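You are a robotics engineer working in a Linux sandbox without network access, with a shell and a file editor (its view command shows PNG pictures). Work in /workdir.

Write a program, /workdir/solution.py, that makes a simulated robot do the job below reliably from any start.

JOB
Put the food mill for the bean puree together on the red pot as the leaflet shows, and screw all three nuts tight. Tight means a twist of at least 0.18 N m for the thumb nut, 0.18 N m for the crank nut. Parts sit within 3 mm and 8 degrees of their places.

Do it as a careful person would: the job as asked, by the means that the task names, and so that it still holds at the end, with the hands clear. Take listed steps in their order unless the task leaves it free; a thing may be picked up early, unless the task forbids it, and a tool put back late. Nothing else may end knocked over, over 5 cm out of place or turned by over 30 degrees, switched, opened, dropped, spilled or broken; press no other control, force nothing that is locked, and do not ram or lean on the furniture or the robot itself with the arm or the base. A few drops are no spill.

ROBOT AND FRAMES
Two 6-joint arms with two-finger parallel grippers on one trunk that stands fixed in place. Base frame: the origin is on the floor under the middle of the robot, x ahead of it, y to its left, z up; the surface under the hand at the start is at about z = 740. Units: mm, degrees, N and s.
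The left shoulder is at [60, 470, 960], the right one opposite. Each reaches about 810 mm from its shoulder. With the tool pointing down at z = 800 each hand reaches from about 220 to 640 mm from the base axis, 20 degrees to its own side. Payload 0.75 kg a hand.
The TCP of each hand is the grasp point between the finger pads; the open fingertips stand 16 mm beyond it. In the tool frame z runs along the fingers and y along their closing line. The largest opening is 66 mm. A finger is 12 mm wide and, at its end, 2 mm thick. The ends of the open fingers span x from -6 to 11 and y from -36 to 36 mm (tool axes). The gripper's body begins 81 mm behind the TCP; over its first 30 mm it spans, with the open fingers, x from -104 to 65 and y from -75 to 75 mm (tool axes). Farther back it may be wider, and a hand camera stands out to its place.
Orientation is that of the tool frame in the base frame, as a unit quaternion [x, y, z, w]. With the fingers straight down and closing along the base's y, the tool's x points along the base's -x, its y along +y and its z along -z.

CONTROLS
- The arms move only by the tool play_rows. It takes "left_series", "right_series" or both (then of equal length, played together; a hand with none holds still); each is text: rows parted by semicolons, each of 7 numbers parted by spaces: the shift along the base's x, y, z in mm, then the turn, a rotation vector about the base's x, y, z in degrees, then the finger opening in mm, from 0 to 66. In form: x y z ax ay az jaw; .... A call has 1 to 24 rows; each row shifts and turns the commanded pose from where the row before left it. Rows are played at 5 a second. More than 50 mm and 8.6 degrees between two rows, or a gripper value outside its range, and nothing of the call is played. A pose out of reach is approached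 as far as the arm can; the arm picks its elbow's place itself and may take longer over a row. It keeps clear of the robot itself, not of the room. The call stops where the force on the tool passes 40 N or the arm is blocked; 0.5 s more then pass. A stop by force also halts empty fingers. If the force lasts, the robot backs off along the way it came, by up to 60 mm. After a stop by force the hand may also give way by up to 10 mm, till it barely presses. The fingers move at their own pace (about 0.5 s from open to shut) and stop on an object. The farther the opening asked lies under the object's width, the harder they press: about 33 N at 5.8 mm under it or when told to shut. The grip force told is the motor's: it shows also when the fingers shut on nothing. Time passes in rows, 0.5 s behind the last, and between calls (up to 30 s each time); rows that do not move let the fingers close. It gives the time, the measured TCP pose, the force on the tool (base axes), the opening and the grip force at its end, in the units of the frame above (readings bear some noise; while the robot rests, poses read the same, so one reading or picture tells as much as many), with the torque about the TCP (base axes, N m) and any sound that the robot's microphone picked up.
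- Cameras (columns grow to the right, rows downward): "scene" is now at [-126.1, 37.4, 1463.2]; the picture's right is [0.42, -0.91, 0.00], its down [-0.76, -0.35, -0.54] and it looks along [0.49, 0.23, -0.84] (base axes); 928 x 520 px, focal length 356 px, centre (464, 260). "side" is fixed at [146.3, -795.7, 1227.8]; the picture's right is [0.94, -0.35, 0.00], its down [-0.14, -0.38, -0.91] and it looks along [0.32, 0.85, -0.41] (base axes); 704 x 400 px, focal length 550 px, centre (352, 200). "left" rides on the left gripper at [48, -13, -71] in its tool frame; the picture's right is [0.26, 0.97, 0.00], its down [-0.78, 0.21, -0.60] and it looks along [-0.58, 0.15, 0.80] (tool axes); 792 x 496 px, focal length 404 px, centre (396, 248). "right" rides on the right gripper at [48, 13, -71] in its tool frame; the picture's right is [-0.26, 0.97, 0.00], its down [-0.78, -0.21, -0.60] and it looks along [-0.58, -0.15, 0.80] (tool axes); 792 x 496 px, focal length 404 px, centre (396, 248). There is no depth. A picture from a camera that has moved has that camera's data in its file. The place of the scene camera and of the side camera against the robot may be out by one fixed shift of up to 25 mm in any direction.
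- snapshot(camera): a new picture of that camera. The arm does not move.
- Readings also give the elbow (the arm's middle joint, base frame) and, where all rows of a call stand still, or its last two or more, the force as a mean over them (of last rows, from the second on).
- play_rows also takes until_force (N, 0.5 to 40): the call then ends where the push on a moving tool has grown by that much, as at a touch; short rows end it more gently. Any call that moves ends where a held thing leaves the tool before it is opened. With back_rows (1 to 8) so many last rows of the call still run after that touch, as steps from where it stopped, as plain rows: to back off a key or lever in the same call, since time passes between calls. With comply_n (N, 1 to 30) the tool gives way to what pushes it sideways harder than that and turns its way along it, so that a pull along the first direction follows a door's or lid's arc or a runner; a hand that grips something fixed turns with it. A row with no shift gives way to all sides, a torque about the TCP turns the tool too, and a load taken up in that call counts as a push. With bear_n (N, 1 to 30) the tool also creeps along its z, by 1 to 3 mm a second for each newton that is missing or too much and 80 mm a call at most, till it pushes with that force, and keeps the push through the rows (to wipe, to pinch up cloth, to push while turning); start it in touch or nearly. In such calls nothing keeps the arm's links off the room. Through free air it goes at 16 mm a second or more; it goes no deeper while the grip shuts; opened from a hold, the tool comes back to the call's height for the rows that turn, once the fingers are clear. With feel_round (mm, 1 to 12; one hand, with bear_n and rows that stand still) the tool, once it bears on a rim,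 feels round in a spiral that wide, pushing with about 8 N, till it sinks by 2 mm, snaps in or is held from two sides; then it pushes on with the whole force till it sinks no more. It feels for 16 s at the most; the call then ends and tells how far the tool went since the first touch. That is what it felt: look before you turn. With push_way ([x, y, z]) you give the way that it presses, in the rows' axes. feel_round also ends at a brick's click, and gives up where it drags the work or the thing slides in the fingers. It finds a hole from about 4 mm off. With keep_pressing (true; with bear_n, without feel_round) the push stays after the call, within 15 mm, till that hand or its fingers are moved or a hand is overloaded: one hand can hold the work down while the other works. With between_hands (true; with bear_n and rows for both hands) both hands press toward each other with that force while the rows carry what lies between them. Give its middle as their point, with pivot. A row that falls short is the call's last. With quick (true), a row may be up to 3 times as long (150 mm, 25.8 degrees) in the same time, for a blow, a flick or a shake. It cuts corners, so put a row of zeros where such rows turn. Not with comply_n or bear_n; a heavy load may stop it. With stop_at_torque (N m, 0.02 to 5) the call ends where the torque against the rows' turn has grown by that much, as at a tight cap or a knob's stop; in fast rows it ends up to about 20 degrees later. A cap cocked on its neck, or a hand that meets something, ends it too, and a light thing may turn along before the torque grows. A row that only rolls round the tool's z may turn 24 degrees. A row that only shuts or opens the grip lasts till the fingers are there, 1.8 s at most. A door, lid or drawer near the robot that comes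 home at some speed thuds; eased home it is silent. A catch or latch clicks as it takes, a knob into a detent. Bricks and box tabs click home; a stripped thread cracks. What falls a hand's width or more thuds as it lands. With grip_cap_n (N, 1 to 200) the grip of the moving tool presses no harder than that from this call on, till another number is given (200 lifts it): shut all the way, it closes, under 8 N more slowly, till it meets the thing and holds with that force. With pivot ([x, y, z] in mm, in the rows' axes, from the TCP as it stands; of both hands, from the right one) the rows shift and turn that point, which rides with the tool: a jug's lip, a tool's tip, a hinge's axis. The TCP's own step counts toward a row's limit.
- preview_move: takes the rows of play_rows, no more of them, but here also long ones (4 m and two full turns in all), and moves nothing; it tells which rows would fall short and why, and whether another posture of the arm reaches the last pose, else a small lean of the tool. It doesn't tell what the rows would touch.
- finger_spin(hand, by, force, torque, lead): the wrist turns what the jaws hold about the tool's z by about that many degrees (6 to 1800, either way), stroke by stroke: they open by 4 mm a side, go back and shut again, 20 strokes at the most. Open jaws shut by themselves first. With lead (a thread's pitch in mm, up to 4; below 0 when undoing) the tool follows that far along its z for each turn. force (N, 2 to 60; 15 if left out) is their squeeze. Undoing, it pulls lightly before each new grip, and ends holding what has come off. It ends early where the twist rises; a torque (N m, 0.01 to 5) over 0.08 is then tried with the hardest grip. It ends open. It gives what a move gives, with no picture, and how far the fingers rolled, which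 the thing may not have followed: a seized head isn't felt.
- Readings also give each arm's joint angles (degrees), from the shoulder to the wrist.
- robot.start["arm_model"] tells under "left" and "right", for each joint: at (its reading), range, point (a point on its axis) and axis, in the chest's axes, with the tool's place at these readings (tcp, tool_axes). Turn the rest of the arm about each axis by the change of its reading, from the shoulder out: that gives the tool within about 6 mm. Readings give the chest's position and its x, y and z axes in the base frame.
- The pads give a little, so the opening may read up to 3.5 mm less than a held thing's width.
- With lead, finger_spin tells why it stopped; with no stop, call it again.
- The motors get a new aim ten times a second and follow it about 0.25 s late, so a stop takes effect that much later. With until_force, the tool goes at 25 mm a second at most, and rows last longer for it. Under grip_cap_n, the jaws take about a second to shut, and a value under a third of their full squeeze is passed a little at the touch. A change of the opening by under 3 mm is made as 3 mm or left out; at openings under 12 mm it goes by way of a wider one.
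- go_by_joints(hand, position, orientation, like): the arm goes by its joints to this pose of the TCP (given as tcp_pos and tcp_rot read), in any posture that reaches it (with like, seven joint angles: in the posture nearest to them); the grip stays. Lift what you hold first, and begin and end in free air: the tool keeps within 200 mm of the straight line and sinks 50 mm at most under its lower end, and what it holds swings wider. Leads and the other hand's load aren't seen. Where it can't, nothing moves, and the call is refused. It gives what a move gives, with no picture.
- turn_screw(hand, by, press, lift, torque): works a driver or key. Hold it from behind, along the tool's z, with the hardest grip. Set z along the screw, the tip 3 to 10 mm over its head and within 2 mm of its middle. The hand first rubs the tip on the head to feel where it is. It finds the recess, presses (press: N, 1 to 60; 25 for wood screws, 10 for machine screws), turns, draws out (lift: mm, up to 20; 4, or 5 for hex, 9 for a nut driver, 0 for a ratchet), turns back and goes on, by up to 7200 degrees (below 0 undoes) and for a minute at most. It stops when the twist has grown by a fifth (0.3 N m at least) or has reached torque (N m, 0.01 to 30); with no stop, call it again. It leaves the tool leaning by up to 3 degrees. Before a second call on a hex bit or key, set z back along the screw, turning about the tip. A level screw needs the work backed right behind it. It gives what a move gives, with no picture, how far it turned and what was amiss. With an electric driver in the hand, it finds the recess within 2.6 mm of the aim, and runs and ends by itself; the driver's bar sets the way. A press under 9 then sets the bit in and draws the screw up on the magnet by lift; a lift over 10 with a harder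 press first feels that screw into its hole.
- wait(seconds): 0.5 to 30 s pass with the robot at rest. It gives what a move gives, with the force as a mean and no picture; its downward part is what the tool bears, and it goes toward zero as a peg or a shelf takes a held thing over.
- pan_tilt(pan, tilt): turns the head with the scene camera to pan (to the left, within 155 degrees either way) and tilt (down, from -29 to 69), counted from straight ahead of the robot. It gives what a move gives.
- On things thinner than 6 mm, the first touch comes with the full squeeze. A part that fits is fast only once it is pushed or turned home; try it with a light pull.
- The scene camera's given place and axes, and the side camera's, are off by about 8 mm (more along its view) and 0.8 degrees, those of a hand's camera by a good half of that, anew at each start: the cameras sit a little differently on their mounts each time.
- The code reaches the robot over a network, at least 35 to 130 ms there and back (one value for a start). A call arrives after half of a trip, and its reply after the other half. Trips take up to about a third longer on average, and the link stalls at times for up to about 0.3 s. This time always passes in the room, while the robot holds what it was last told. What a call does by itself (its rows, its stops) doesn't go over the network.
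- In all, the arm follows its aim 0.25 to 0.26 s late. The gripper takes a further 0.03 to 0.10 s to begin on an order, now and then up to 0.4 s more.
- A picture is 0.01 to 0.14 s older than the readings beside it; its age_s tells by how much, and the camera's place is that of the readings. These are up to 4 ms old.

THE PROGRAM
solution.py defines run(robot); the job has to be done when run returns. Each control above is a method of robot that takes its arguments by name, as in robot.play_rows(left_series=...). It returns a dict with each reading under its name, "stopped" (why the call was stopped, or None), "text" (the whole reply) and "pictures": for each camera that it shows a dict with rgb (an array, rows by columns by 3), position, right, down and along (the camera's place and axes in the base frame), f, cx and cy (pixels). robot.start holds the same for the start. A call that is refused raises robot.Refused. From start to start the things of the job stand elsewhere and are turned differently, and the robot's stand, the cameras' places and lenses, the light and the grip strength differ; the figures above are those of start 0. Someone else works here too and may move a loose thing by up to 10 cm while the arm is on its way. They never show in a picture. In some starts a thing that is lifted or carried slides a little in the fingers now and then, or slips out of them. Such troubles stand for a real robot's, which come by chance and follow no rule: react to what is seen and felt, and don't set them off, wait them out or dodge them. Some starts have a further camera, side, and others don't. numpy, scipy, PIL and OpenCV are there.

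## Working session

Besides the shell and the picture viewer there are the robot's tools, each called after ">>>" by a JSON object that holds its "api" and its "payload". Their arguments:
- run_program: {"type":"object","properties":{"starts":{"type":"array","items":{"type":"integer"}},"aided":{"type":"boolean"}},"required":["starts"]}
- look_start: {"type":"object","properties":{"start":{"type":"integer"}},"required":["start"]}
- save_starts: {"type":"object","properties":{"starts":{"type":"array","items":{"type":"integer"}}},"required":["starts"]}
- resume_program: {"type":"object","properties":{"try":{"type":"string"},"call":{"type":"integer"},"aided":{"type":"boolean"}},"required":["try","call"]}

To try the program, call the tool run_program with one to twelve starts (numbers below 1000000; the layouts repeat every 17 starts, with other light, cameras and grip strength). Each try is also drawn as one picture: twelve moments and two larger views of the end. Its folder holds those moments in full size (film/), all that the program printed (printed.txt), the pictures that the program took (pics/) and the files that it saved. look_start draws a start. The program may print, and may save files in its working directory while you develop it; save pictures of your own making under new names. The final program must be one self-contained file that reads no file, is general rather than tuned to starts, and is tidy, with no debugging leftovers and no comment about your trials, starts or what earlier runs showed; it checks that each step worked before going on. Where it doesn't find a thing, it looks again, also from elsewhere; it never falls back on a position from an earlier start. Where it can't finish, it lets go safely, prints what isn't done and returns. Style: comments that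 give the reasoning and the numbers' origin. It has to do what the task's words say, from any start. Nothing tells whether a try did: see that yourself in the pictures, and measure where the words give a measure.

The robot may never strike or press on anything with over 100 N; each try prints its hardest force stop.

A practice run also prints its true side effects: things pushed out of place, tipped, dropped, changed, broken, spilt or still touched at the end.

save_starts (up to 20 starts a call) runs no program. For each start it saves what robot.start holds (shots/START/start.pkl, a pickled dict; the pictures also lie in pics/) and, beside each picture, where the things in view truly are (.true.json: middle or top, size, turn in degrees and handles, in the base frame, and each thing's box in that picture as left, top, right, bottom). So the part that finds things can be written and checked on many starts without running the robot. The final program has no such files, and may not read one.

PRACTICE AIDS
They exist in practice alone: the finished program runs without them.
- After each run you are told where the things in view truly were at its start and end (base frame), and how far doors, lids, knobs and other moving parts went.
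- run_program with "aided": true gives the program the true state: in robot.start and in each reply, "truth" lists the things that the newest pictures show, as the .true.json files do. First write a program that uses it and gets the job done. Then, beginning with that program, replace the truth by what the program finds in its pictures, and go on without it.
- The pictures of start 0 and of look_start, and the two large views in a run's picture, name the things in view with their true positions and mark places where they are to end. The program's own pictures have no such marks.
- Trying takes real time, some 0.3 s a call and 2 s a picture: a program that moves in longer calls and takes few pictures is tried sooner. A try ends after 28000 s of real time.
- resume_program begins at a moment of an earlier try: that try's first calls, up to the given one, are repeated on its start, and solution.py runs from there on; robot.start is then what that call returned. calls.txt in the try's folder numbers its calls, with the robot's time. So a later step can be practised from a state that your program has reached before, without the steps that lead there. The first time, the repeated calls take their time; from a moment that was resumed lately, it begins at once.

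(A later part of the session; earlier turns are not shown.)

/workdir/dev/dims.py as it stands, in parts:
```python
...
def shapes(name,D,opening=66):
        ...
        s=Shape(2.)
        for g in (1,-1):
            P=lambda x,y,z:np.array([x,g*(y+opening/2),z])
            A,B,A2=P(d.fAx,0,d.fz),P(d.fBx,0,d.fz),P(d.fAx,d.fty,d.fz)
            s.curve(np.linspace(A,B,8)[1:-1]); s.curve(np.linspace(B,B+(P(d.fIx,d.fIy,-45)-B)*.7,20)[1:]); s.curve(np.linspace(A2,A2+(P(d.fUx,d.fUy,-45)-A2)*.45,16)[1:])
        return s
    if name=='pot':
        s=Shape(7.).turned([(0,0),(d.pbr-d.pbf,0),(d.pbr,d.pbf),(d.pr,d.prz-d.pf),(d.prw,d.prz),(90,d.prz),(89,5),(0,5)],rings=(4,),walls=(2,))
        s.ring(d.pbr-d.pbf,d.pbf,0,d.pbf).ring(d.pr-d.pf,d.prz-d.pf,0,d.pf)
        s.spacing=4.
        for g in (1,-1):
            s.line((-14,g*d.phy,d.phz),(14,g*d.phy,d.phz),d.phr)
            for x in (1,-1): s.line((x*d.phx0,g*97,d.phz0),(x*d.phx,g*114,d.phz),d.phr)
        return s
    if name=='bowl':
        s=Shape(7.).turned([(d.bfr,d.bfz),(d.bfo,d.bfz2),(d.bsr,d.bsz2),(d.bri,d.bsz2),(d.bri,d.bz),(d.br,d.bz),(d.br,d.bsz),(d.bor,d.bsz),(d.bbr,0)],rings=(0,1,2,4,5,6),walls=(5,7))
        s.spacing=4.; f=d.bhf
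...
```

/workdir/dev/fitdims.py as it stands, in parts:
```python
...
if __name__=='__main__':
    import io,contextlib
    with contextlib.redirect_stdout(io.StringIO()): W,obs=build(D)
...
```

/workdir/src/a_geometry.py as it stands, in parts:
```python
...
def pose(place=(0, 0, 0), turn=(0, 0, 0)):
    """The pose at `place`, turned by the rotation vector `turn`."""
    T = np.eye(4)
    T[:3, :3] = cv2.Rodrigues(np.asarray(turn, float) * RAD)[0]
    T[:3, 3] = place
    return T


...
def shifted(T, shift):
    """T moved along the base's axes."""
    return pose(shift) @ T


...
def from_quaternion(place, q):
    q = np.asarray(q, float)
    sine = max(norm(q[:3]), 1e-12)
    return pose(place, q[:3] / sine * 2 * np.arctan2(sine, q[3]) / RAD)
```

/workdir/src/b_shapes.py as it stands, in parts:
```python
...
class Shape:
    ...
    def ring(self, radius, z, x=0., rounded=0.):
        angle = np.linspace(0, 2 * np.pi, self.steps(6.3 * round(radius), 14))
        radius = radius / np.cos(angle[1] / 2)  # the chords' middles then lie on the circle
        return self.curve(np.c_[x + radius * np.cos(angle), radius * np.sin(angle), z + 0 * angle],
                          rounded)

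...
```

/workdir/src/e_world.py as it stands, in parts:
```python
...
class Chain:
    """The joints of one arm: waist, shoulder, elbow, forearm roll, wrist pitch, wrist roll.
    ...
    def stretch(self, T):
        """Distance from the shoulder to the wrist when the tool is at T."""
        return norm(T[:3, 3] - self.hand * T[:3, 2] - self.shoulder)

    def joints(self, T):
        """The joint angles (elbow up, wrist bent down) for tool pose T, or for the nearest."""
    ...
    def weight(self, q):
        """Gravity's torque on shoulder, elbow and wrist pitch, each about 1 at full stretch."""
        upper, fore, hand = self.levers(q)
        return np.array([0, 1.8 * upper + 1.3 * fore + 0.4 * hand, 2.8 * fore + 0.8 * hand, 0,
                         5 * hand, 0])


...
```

```bash
cd /workdir; sed -i 's|^    import io,contextlib|    import io,contextlib\n    for k,nm in enumerate(D): D[nm]+=0.011+0.0003*k|' dev/fitdims.py; time python dev/fitdims.py
```

```text
6 0.6745216618557947
5 0.7888835732882363
4 0.8101373640051446
3 0.8158839692863247
3 0.8177299872891863
2.5 0.8187721993067268
2 0.817450571913053
2 0.8157021354045382
2 0.8147886974132726
fAx=7.77(0.2) fz=16.27(0.4) fBx=-1.81(0.1) fIx=-23.83(0.3) fIy=6.08(0.1) fUx=20.45(0.4) fUy=28.57(0.7) fty=2.45(0.3) pr=95.02(0.1) prw=92.29(0.1) prz=85.10(0.1) pf=2.53(0.1) pbf=6.47(0.1) pbr=94.88(0.1) phy=121.64(0.3) phz=63.52(0.3) phr=4.99(0.1) phx=21.78(0.3) phx0=26.75(0.4) phz0=65.15(0.9) br=96.04(0.1) bri=93.66(0.1) bz=77.57(0.2) bsz=58.43(0.2) bsr=85.36(0.1) bsz2=60.90(0.2) bfr=51.75(0.1) bfz=2.73(0.3) bfo=61.18(0.1) bfz2=2.73(0.3) bh0=97.02(2.0) bh1=147.82(0.1) bhw=12.29(0.1) bhz=77.17(0.2) bhz0=63.76(0.2) bhf=1.78(0.1) sx=113.13(0.1) sr=3.10(0.1) sz=99.96(0.1) bbr=64.02(0.4) bor=87.11(0.7) vr=59.44(0.1) vz=3.18(0.3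) vpr=5.90(0.1) vpz=18.96(0.1) vpt=4.75(0.2) ll=127.14(0.1) lw=13.22(0.0) lz=10.03(0.1) lr=6.99(0.1) lsr=3.64(0.1) lsx=113.07(0.1) ur=12.16(0.0) uz=41.06(0.1) uri=6.93(0.0) tr=13.30(0.0) tz=18.68(0.1) tf=1.69(0.1) trb=12.58(0.1) cr=14.33(0.0) cz=21.88(0.1) cf=1.77(0.1) crb=13.66(0.1) k0=-14.08(0.1) k1=80.06(0.2) kw=12.05(0.0) kz=8.71(0.2) kh=4.83(0.0) kx=66.77(0.1) kr=13.10(0.1) kra=11.68(0.1) kz1=16.04(0.4) kz2=38.29(0.6) krt=7.99(0.1) kzt=46.02(0.1) kr0=7.36(0.2) kf=6.18(1.4) ar=56.15(0.1) az0=1.19(0.3) az1=22.86(0.3) aa0=0.94(0.7) aa1=343.84(0.8) ahr=14.45(0.1) ahz=29.10(0.2) ahf=1.28(0.1) asr=6.30(0.0) asz=81.75(0.2) aqz=89.91(0.2) aq=4.53(0.1) atr=3.14(0.1) atz=104.15(0.1) att=2.21(0.2)
740.0000005546227
[ 0.17 -1.41 -6.01 -0.26 -0.38  0.18 -0.04 -0.07  0.29 -0.11  0.77  1.78  0.   -0.01  0.01  0.    0.08  0.    3.43 -0.31  0.4   0.05 -0.08  0.  ]
[-3.45 -2.54  5.43  0.2  -0.37  0.28 -0.1   0.14  0.06 -0.35  1.26 -3.1   0.   -0.02 -0.01  0.    0.22  0.    2.99  0.48  0.54 -0.02 -0.08 -0.  ]
finger [ 0. -0.  0.  0. -0. -0.]
finger [-0. -0. -0. -0.  0. -0.]
pot [-0.32  0.48  0.01  0.19  0.02  0.09]
bowl [ 0.1   0.49 -0.01 -0.06 -0.04  0.19]
bar [ 0.12 -0.61  0.   -0.02  0.   -0.44]
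crank [ 0.12 -0.23  0.   -0.01  0.03 -0.06]
sieve [-0.03  0.16 -0.   -0.02 -0.02 -0.  ]
paddle [-0.25  0.05  0.01 -0.13 -0.08  0.2 ]
paddle [ 0.5   0.79  0.01 -0.04 -0.02 -0.26]
bush [-0.05 -0.02  0.    0.02 -0.01 -0.  ]
cnut [-0.67  0.38  0.    0.   -0.01 -0.  ]
thumb [-1.02 -0.46 -0.   -0.01 -0.    0.  ]
thumb [-0.58  0.43 -0.02 -0.01 -0.   -0.  ]
real	0m12.502s
user	0m20.602s
sys	0m0.810s
```

View /workdir/pics/o0.png

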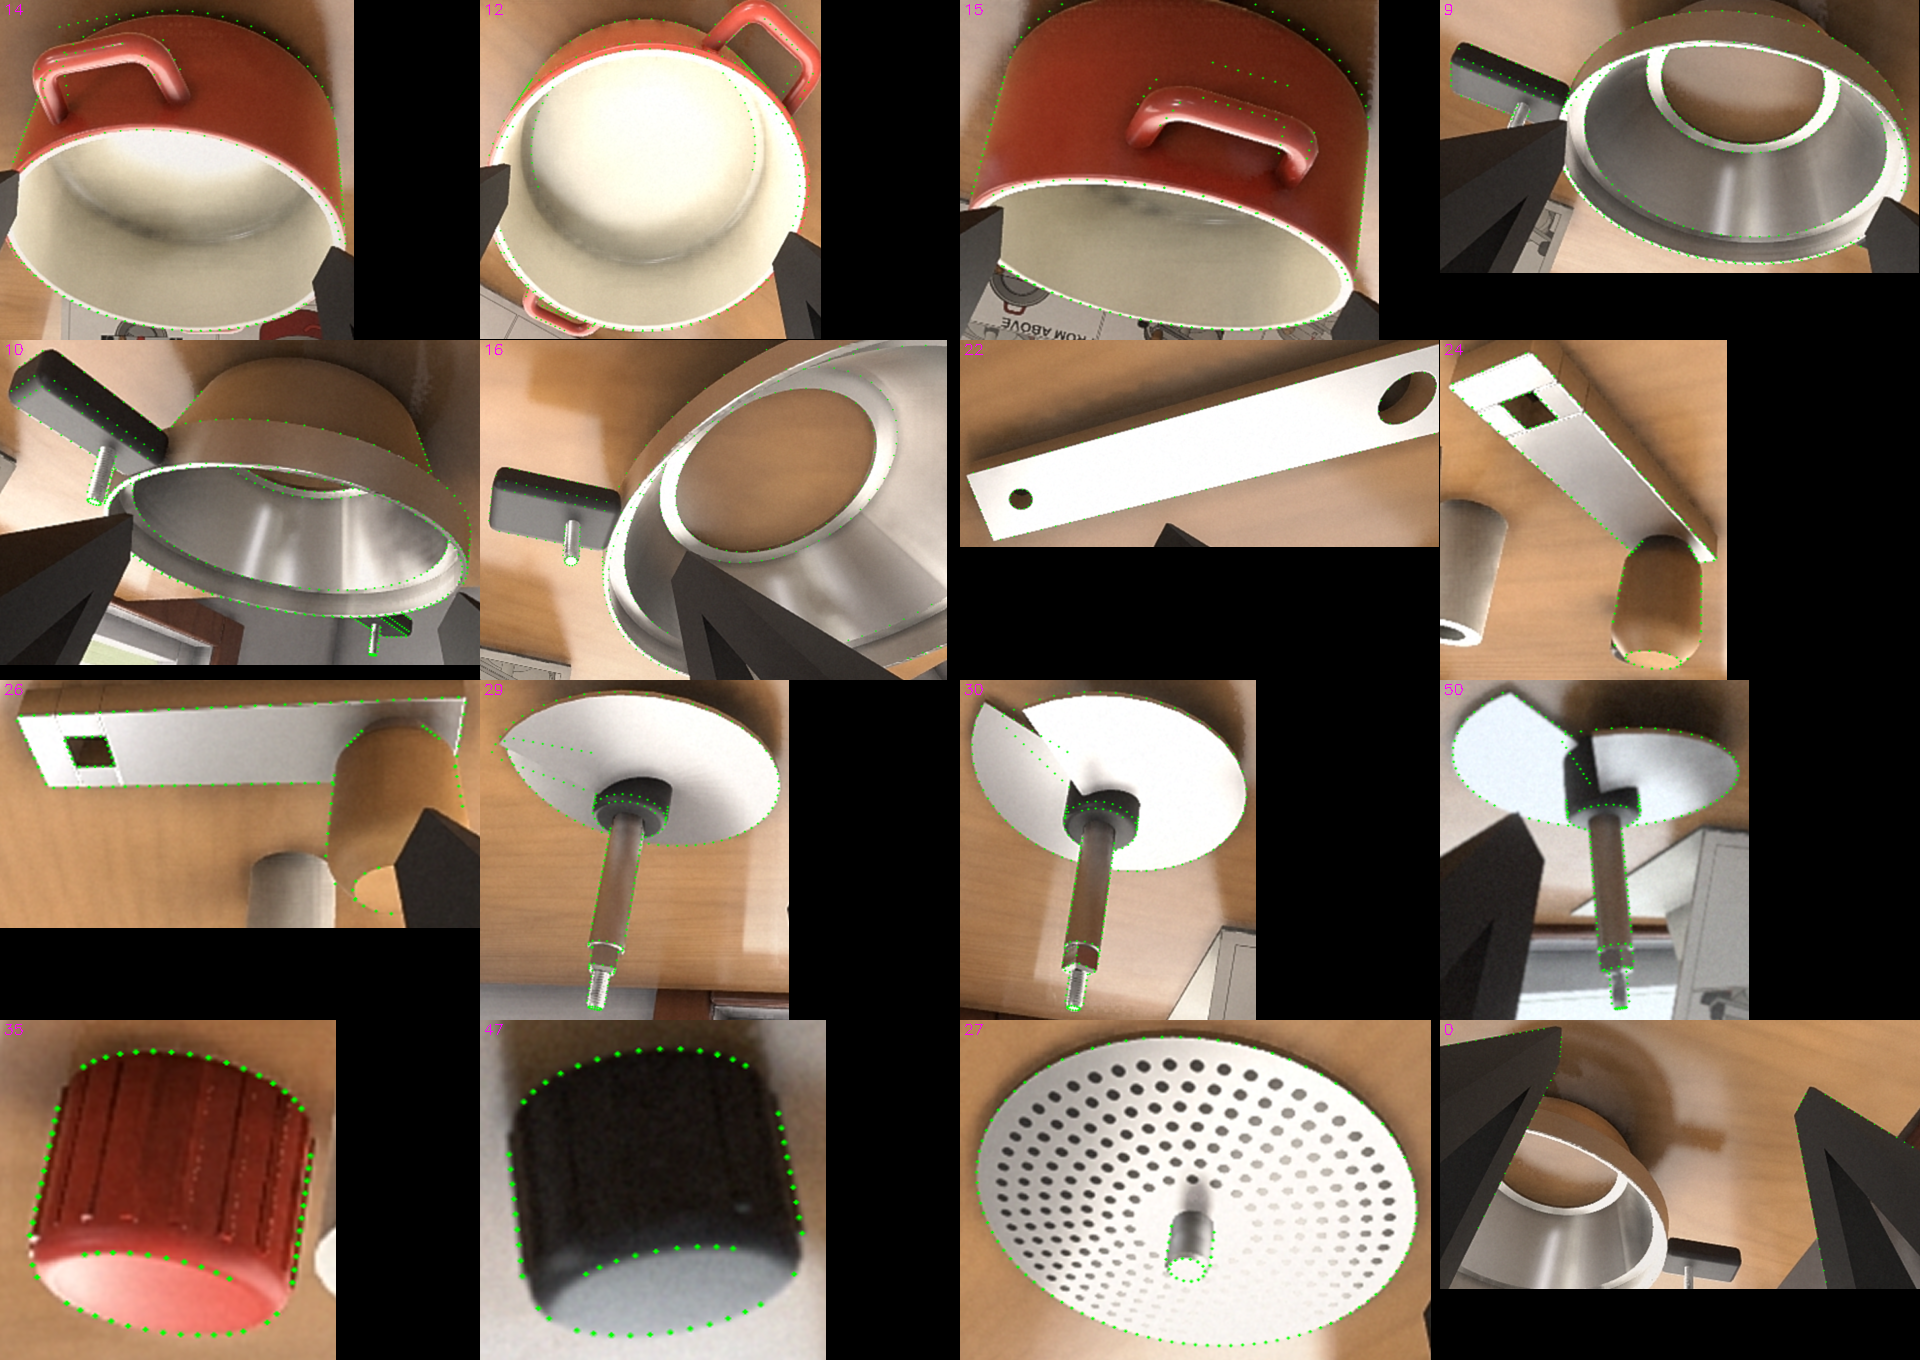

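```bash
cd /workdir; python - <<'E'
import json
D=json.load(open('dev/dims.json')); D.update(phz=72,phz0=72,pbf=12,aa1=322,az1=23,az0=3,aa0=0); json.dump(D,open('dev/dims.json','w'))
E
sed -i "s|^    pick=.*|    pick=[(14,'pot'),(12,'pot'),(15,'pot'),(28,'paddle'),(29,'paddle'),(30,'paddle'),(49,'paddle'),(50,'paddle')]|" dev/fitdims.py; python dev/fitdims.py | head -14 | tail -6
```

```text
2 0.8130302612479028
fAx=7.77(0.2) fz=16.16(0.3) fBx=-1.79(0.1) fIx=-23.81(0.3) fIy=6.11(0.1) fUx=20.43(0.4) fUy=28.68(0.7) fty=2.51(0.3) pr=94.84(0.1) prw=92.35(0.1) prz=85.05(0.1) pf=0.96(0.2) pbf=10.91(0.2) pbr=95.07(0.1) phy=122.07(0.2) phz=70.96(0.3) phr=4.94(0.1) phx=24.10(0.2) phx0=27.33(0.2) phz0=68.74(0.5) br=96.06(0.1) bri=93.68(0.1) bz=77.45(0.2) bsz=58.32(0.2) bsr=85.37(0.1) bsz2=60.90(0.2) bfr=51.75(0.1) bfz=2.82(0.3) bfo=61.19(0.1) bfz2=2.80(0.3) bh0=97.04(2.0) bh1=147.83(0.1) bhw=12.23(0.1) bhz=77.20(0.2) bhz0=63.65(0.2) bhf=1.70(0.1) sx=113.18(0.1) sr=3.10(0.1) sz=99.96(0.1) bbr=64.04(0.4) bor=87.32(0.6) vr=59.45(0.1) vz=3.25(0.3) vpr=5.89(0.1) vpz=18.96(0.1) vpt=4.72(0.2) ll=127.15(0.1) lw=13.22(0.0) lz=10.03(0.1) lr=6.99(0.0) lsr=3.64(0.1) lsx=113.07(0.1) ur=12.16(0.0) uz=41.06(0.1) uri=6.93(0.0) tr=13.31(0.0) tz=18.70(0.1) tf=1.67(0.1) trb=12.58(0.1) cr=14.34(0.0) cz=21.91(0.1) cf=1.76(0.1) crb=13.66(0.1) k0=-14.09(0.1) k1=80.15(0.2) kw=12.06(0.0) kz=8.61(0.2) kh=4.83(0.0) kx=66.81(0.1) kr=13.10(0.1) kra=11.66(0.1) kz1=15.90(0.4) kz2=37.96(0.6) krt=8.01(0.1) kzt=45.98(0.1) kr0=7.30(0.2) kf=6.91(1.4) ar=56.17(0.1) az0=1.31(0.3) az1=21.74(0.3) aa0=0.89(0.7) aa1=321.11(1.3) ahr=14.47(0.1) ahz=29.08(0.2) ahf=1.10(0.1) asr=6.31(0.0) asz=81.90(0.2) aqz=90.04(0.2) aq=4.53(0.1) atr=3.12(0.1) atz=104.18(0.1) att=2.34(0.2)
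740.0000000777808
[ 0.18 -1.43 -6.13 -0.29 -0.39  0.19 -0.03 -0.04  0.28 -0.12  0.76  1.79  0.   -0.03  0.    0.    0.08  0.    3.32 -0.27  0.15  0.04 -0.12  0.  ]
[-3.47 -2.55  5.32  0.16 -0.36  0.28 -0.08  0.13  0.05 -0.36  1.24 -3.06  0.   -0.01  0.    0.    0.23  0.    2.98  0.36  0.49 -0.02 -0.08 -0.  ]
finger [ 0. -0.  0.  0. -0. -0.]
```

View /workdir/pics/o0.png

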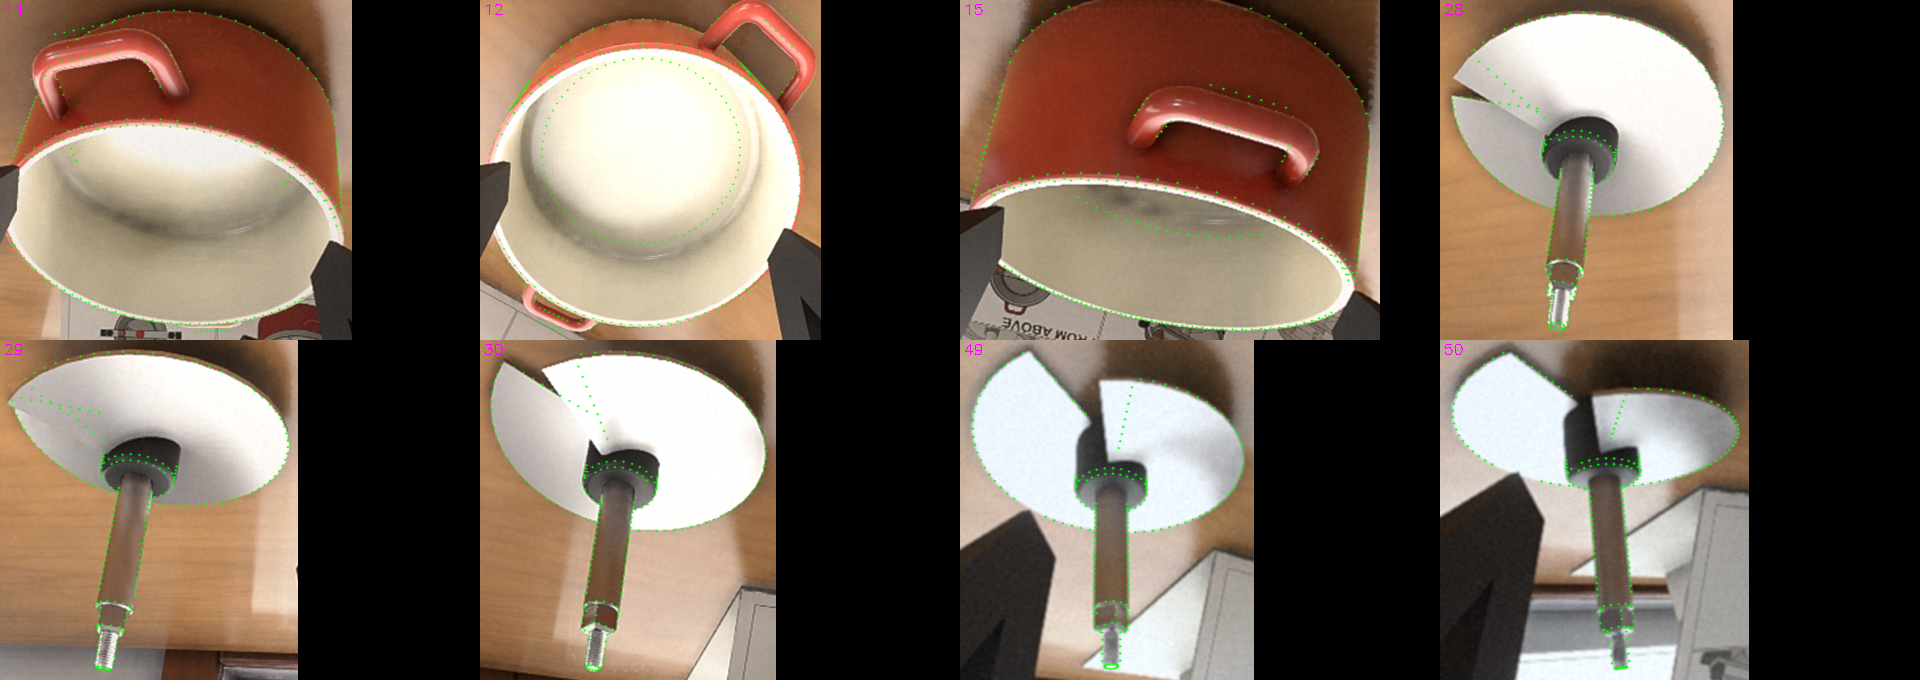

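```bash
cd /workdir; python - <<'E'
import json
D=json.load(open('dev/dims.json')); D.update(phz=74,phz0=70,phy=121.5,aa1=330,az1=22.3,pf=2.5); json.dump(D,open('dev/dims.json','w'))
s=open('dev/dims.py').read()
s=s.replace("s.ring(d.pbr-d.pbf,d.pbf,0,d.pbf).ring(","s.ring(")
open('dev/dims.py','w').write(s)
E
sed -i "s|^    pick=.*|    pick=[(14,'pot'),(12,'pot'),(15,'pot'),(30,'paddle')]|" dev/fitdims.py; python dev/fitdims.py | head -14 | tail -6 | tr ' ' '\n' | grep -E '^(p|a)' | tr '\n' ' '
```

```text
pr=94.84(0.1) prw=92.34(0.1) prz=84.97(0.1) pf=0.77(0.1) pbf=10.93(2.0) pbr=94.93(0.2) phy=122.00(0.2) phz=72.93(0.2) phr=4.71(0.1) phx=24.80(0.2) phx0=26.99(0.2) phz0=67.69(0.5) ar=56.18(0.1) az0=0.98(0.3) az1=22.90(0.3) aa0=1.06(0.7) aa1=333.71(0.7) ahr=14.46(0.1) ahz=29.15(0.2) ahf=1.24(0.1) asr=6.32(0.0) asz=81.89(0.2) aqz=90.03(0.2) aq=4.55(0.1) atr=3.09(0.1) atz=104.18(0.1) att=2.27(0.2) 
```

View /workdir/pics/o0.png

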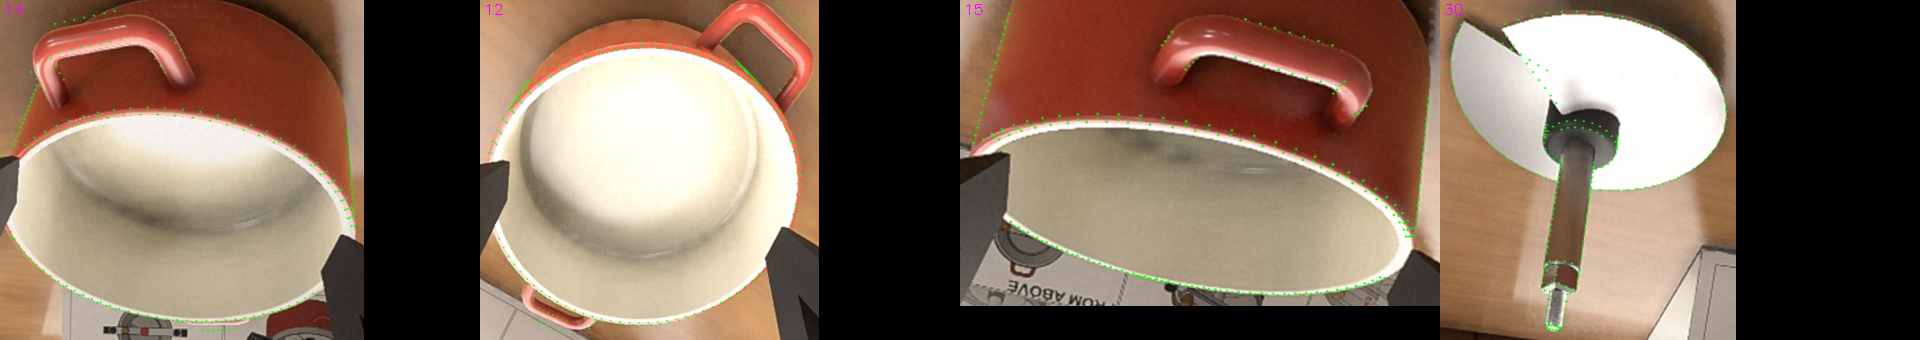

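```bash
cd /workdir; python - <<'E'
import json
D=json.load(open('dev/dims.json')); D.update(phz=70,phz0=68,phy=118); json.dump(D,open('dev/dims.json','w'))
E
python dev/fitdims.py | head -14 | tail -6 | tr ' ' '\n' | grep -E '^(ph)' | tr '\n' ' '
python - <<'E'
import cv2,numpy as np,json
ims=[]
for n in range(1,17):
    im=cv2.imread(f'/workdir/shots/{n+17}/pics/000_scene.png'); T=json.load(open(f'/workdir/shots/{n+17}/pics/000_scene.true.json'))['things']
    b=np.array([t['box'] for t in T if t['name']!='leaflet']); c=(b[:,:2].min(0)+b[:,2:].max(0))//2
    x0=int(np.clip(c[0]-240,0,im.shape[1]-480)); y0=int(np.clip(c[1]-150,0,im.shape[0]-300)); im=im[y0:y0+300,x0:x0+480].copy(); cv2.putText(im,str(n+17),(3,14),0,.5,(255,0,255),1); ims.append(im)
cv2.imwrite('/workdir/pics/m1.png',np.vstack([np.hstack(ims[i:i+4]) for i in range(0,16,4)]))
E
```

```text
phy=117.86(0.1) phz=70.32(0.2) phr=5.01(0.1) phx=24.27(0.2) phx0=27.31(0.2) phz0=68.95(0.5) Traceback (most recent call last):
  File "<stdin>", line 5, in <module>
KeyError: 'box'
```

View /workdir/pics/m1.png

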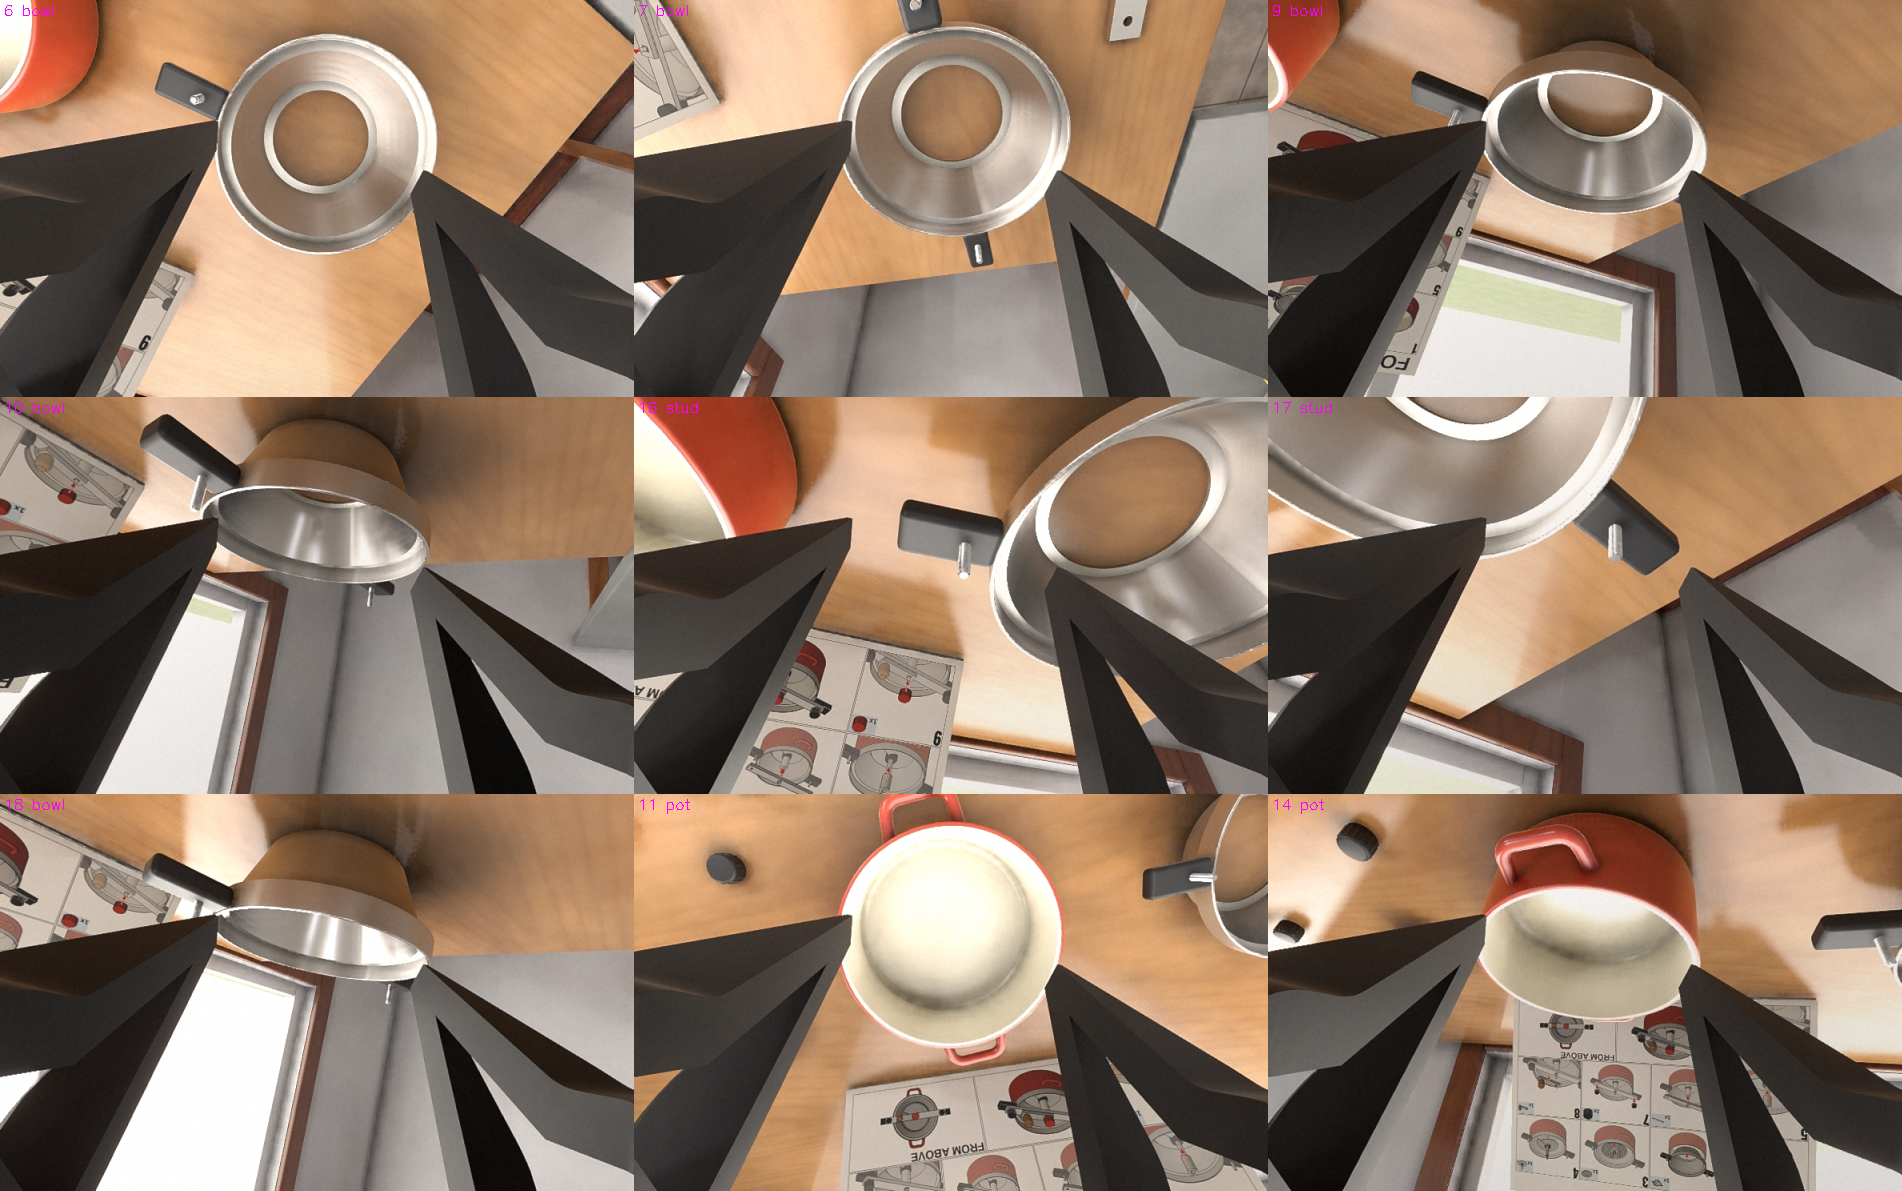

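```bash
cd /workdir; cat > dev/servo.py <<'E'
import sys; sys.path.insert(0,'/workdir/dev')
from lib import *
for f,n in (('runs/007_start14',14),('runs/006_start6',6),('runs/006_start4',4)):
    M,st=pickle.load(open(f+'/moves.pkl','rb')); 
    for h in ('left','right'):
        ch=Chain(st,h); rows=[]; qp=None
        for m in M:
            if m['h']!=h: continue
            o=m['o']; T=np.eye(4); T[:3,:3]=m['R']; T[:3,3]=m['p']; u=ch.joints(T); q=ch.joints(from_quaternion(o[h+'_tcp_pos'],o[h+'_tcp_rot']))
            if qp is not None and (h+'_mean force') in o and ch.stretch(T)<590 and not o['stopped'] and m['p'][2]>830: rows.append((u-q,q-qp,ch.weight(q)))
            qp=q
        if len(rows)<12: continue
        E,Dq,Wt=map(np.array,zip(*rows)); print(f,h,len(rows))
        for j in range(6):
            k=np.abs(Dq[:,j])>.25; s=np.sign(Dq[k,j]); w=Wt[k,j]
            A=np.c_[s*0+1,s,w,s*np.abs(w)] if j in(1,2,4) else np.c_[s*0+1,s]
            if k.sum()<8: continue
            c=np.linalg.lstsq(A,E[k,j],rcond=None)[0]; print('  ',j,k.sum(),c,'rms %.2f'%np.std(E[k,j]-A@c),'w',w.min().round(2),w.max().round(2))
E
python dev/servo.py; python - <<'E'
import pickle
M,st=pickle.load(open('/workdir/runs/007_start14/moves.pkl','rb')); print(M[5]['o']); print(st['arm_model']['left']['range'])
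L=pickle.load(open('/workdir/runs/007_start14/log.pkl','rb')); print({k:v for k,v in L[5]['P'].items() if k!='rgb'})
E
```

```text
runs/007_start14 left 27
   0 13 [ 0.5  -0.25] rms 0.48 w 0.0 0.0
   1 19 [ 1.52  0.13 -2.31  1.14] rms 0.38 w 0.19 0.85
   2 19 [ 1.95 -2.62 -3.89  4.22] rms 0.91 w 0.51 0.87
   3 19 [-0.68 -0.44] rms 0.79 w 0.0 0.0
   4 20 [-0.2   0.47  1.7  -0.57] rms 0.69 w -0.26 0.55
   5 18 [ 0.76 -0.11] rms 0.94 w 0.0 0.0
runs/006_start6 left 56
   0 28 [0.45 0.13] rms 0.23 w 0.0 0.0
   1 35 [ 2.22  0.04 -3.49  0.89] rms 0.37 w 0.42 0.82
   2 40 [ 0.53  4.47 -0.48 -4.94] rms 0.65 w 0.66 0.9
   3 46 [-1.44  0.05] rms 0.66 w 0.0 0.0
   4 44 [-0.84  0.09  0.99 -0.18] rms 0.46 w -0.07 0.5
   5 45 [1.02 0.23] rms 0.69 w 0.0 0.0
runs/006_start6 right 54
   0 25 [0.24 0.21] rms 0.15 w 0.0 0.0
   1 36 [ 1.58 -0.03 -2.44  1.04] rms 0.18 w 0.42 0.82
   2 42 [ 3.5   0.91 -5.39 -0.51] rms 0.30 w 0.77 0.9
   3 42 [-0.63  0.15] rms 0.42 w 0.0 0.0
   4 49 [ 0.11  0.13  0.88 -0.11] rms 0.23 w -0.06 0.5
   5 44 [0.46 0.28] rms 0.41 w 0.0 0.0
runs/006_start4 left 56
   0 28 [0.37 0.17] rms 0.21 w 0.0 0.0
   1 35 [ 2.26  0.2  -3.76  0.85] rms 0.32 w 0.42 0.83
   2 41 [ 0.68  2.45 -0.55 -2.37] rms 0.64 w 0.67 0.9
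   3 46 [-1.19  0.04] rms 0.58 w 0.0 0.0
   4 46 [-0.77  0.05  1.03 -0.14] rms 0.50 w -0.07 0.5
   5 39 [0.76 0.3 ] rms 0.58 w 0.0 0.0
runs/006_start4 right 54
   0 31 [0.32 0.12] rms 0.13 w 0.0 0.0
   1 32 [ 1.96  0.12 -3.21  0.89] rms 0.17 w 0.42 0.82
   2 37 [ 2.17 -0.04 -3.04  0.6 ] rms 0.34 w 0.77 0.9
   3 43 [-0.93  0.12] rms 0.44 w 0.0 0.0
   4 43 [-0.38  0.02  0.96  0.3 ] rms 0.25 w -0.07 0.5
   5 45 [0.62 0.19] rms 0.47 w 0.0 0.0
{'stopped': None, 'text': "t: 12.6\nleft_tcp_pos: [297.3, 644.7, 902.7]\nleft_tcp_rot: [0.001, 1.0, -0.01, 0.003]\nleft_wrist_force: [-1.8, -1.8, -0.3]\nleft_mean force: [-2.88, -2.65, 0.27]\nleft_ft_torque: [-0.08, 0.04, 0.02]\nleft_gripper_width: 0.0\nleft_grip_force: 23.5\nleft_joint angles: [-37.1, -3.2, 0.0, 125.5, 1.3, 58.1, -37.9]\nleft_elbow: [94.0, 496.1, 1262.9]\nright_tcp_pos: [297.0, -500.7, 1036.6]\nright_tcp_rot: [0.002, 1.0, 0.01, -0.003]\nright_wrist_force: [0.9, 1.0, 0.4]\nright_mean force: [0.6, 0.7, 0.87]\nright_ft_torque: [-0.05, 0.07, -0.06]\nright_gripper_width: 66.0\nright_grip_force: 0.1\nright_joint angles: [-8.4, -22.2, 0.0, 116.8, 1.2, 85.9, -8.3]\nright_elbow: [1.7, -461.1, 1260.0]\nleft joints allow a turn about the tool's z of: [130.0, -210.0]\nchest position: [0.1, -0.0, 960.0]\nchest axes: [[1.0, 0.0, 0.0], [0.0, 1.0, 0.0], [0.0, 0.0, 1.0]]\nhead pan, tilt: [18.8, 47.1]", 't': 12.6, 'left_tcp_pos': [297.3, 644.7, 902.7], 'left_tcp_rot': [0.001, 1.0, -0.01, 0.003], 'left_wrist_force': [-1.8, -1.8, -0.3], 'left_mean force': [-2.88, -2.65, 0.27], 'left_ft_torque': [-0.08, 0.04, 0.02], 'left_gripper_width': 0.0, 'left_grip_force': 23.5, 'left_joint angles': [-37.1, -3.2, 0.0, 125.5, 1.3, 58.1, -37.9], 'left_elbow': [94.0, 496.1, 1262.9], 'right_tcp_pos': [297.0, -500.7, 1036.6], 'right_tcp_rot': [0.002, 1.0,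 0.01, -0.003], 'right_wrist_force': [0.9, 1.0, 0.4], 'right_mean force': [0.6, 0.7, 0.87], 'right_ft_torque': [-0.05, 0.07, -0.06], 'right_gripper_width': 66.0, 'right_grip_force': 0.1, 'right_joint angles': [-8.4, -22.2, 0.0, 116.8, 1.2, 85.9, -8.3], 'right_elbow': [1.7, -461.1, 1260.0], "left joints allow a turn about the tool's z of": [130.0, -210.0], 'chest position': [0.1, -0.0, 960.0], 'chest axes': [[1.0, 0.0, 0.0], [0.0, 1.0, 0.0], [0.0, 0.0, 1.0]], 'head pan, tilt': [18.8, 47.1]}
[[-175.0, 175.0], [-104.0, 70.0], [0.0, 0.0], [2.0, 178.0], [-175.0, 175.0], [-105.0, 126.0], [-175.0, 175.0]]
{'position': array([248.5, 632.7, 972.5]), 'right': array([-0.2542,  0.9669, -0.0224]), 'down': array([0.772 , 0.2168, 0.5975]), 'along': array([ 0.5826,  0.1346, -0.8015]), 'f': 403.6, 'cx': 396.0, 'cy': 248.0, 'age_s': 0.036}
```

```bash
cd /workdir; cat > dev/servo.py <<'E'
import sys; sys.path.insert(0,'/workdir/dev')
from lib import *
from scipy.optimize import least_squares
for f,n in (('runs/007_start14',14),('runs/006_start6',6),('runs/006_start4',4)):
    M,st=pickle.load(open(f+'/moves.pkl','rb')); 
    for h in ('left','right'):
        ch=Chain(st,h); rows=[]; qp=None
        for m in M:
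            if m['h']!=h: continue
            o=m['o']; T=np.eye(4); T[:3,:3]=m['R']; T[:3,3]=m['p']; q=ch.joints(from_quaternion(o[h+'_tcp_pos'],o[h+'_tcp_rot']))
            if o['stopped'] or ch.stretch(T)>596 or (n!=14 and m['p'][2]<830): break
            if qp is not None and (h+'_mean force') in o: rows.append((T,q,q-qp,ch.weight(q)))
            qp=q
        if len(rows)<12: continue
        def res(x,full=False):
            out=[]
            for T,q,dq,w in rows:
                u=ch.joints(shifted(T,x[:3])@pose(turn=x[3:6])); out.append((u-q-x[6:12]*w-np.sign(dq)*(x[12:18]+x[18:24]*np.abs(w)))*(np.abs(dq)>.25))
            if full: return np.sqrt((np.array(out)**2).sum(0)/(np.array(out)!=0).sum(0))
            return np.r_[np.ravel(out),x[:3]/40,x[3:]/6]
        r=least_squares(res,np.zeros(24),loss='soft_l1',f_scale=.2); x=r.x
        print(f[5:],h,len(rows),'off',x[:6],'\n   S',x[[7,8,10]],'d0',x[12:18],'d1',x[[19,20,22]],'rms',res(x,True))
E
python dev/servo.py
```

```text
007_start14 left 36 off [ 0.74  1.71  7.59  0.53 -1.04 -0.03] 
   S [-1.47 -1.22  0.76] d0 [ 0.08  0.12 -0.22  0.11 -0.21  0.23] d1 [0.98 0.82 0.95] rms [0.26 0.25 0.46 0.26 0.24 0.35]
007_start14 right 14 off [-0.49 -0.53  9.54 -1.11 -0.38  0.03] 
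   S [-1.6  -0.27 -0.74] d0 [-0.03 -0.22  0.36  0.22  0.15  0.13] d1 [1.24 0.1  0.03] rms [0.14 0.11 0.16 0.07 0.16 0.12]
006_start6 left 54 off [ 0.23 -0.11 11.09  1.43 -0.64  0.02] 
   S [-1.67 -0.58  0.02] d0 [ 0.22 -0.05  1.09  0.08  0.08  0.24] d1 [ 0.89 -0.97 -0.25] rms [0.1  0.2  0.4  0.15 0.23 0.19]
006_start6 right 54 off [-0.69 -0.75  6.19 -0.72 -0.78  0.04] 
   S [-1.72 -0.55 -0.4 ] d0 [0.24 0.02 0.83 0.11 0.1  0.3 ] d1 [ 0.93 -0.49 -0.03] rms [0.14 0.17 0.26 0.19 0.19 0.27]
006_start4 left 54 off [ 1.21 -1.1  10.77  1.25 -0.82 -0.07] 
   S [-1.53 -0.8  -0.01] d0 [0.2  0.08 0.43 0.06 0.05 0.35] d1 [ 0.93 -0.02 -0.35] rms [0.1  0.16 0.32 0.17 0.29 0.22]
006_start4 right 54 off [ 0.72  0.6   8.2  -1.   -0.81  0.07] 
   S [-1.5  -0.9  -0.26] d0 [0.14 0.15 0.15 0.11 0.02 0.21] d1 [0.83 0.38 0.3 ] rms [0.1  0.17 0.27 0.14 0.22 0.18]
```

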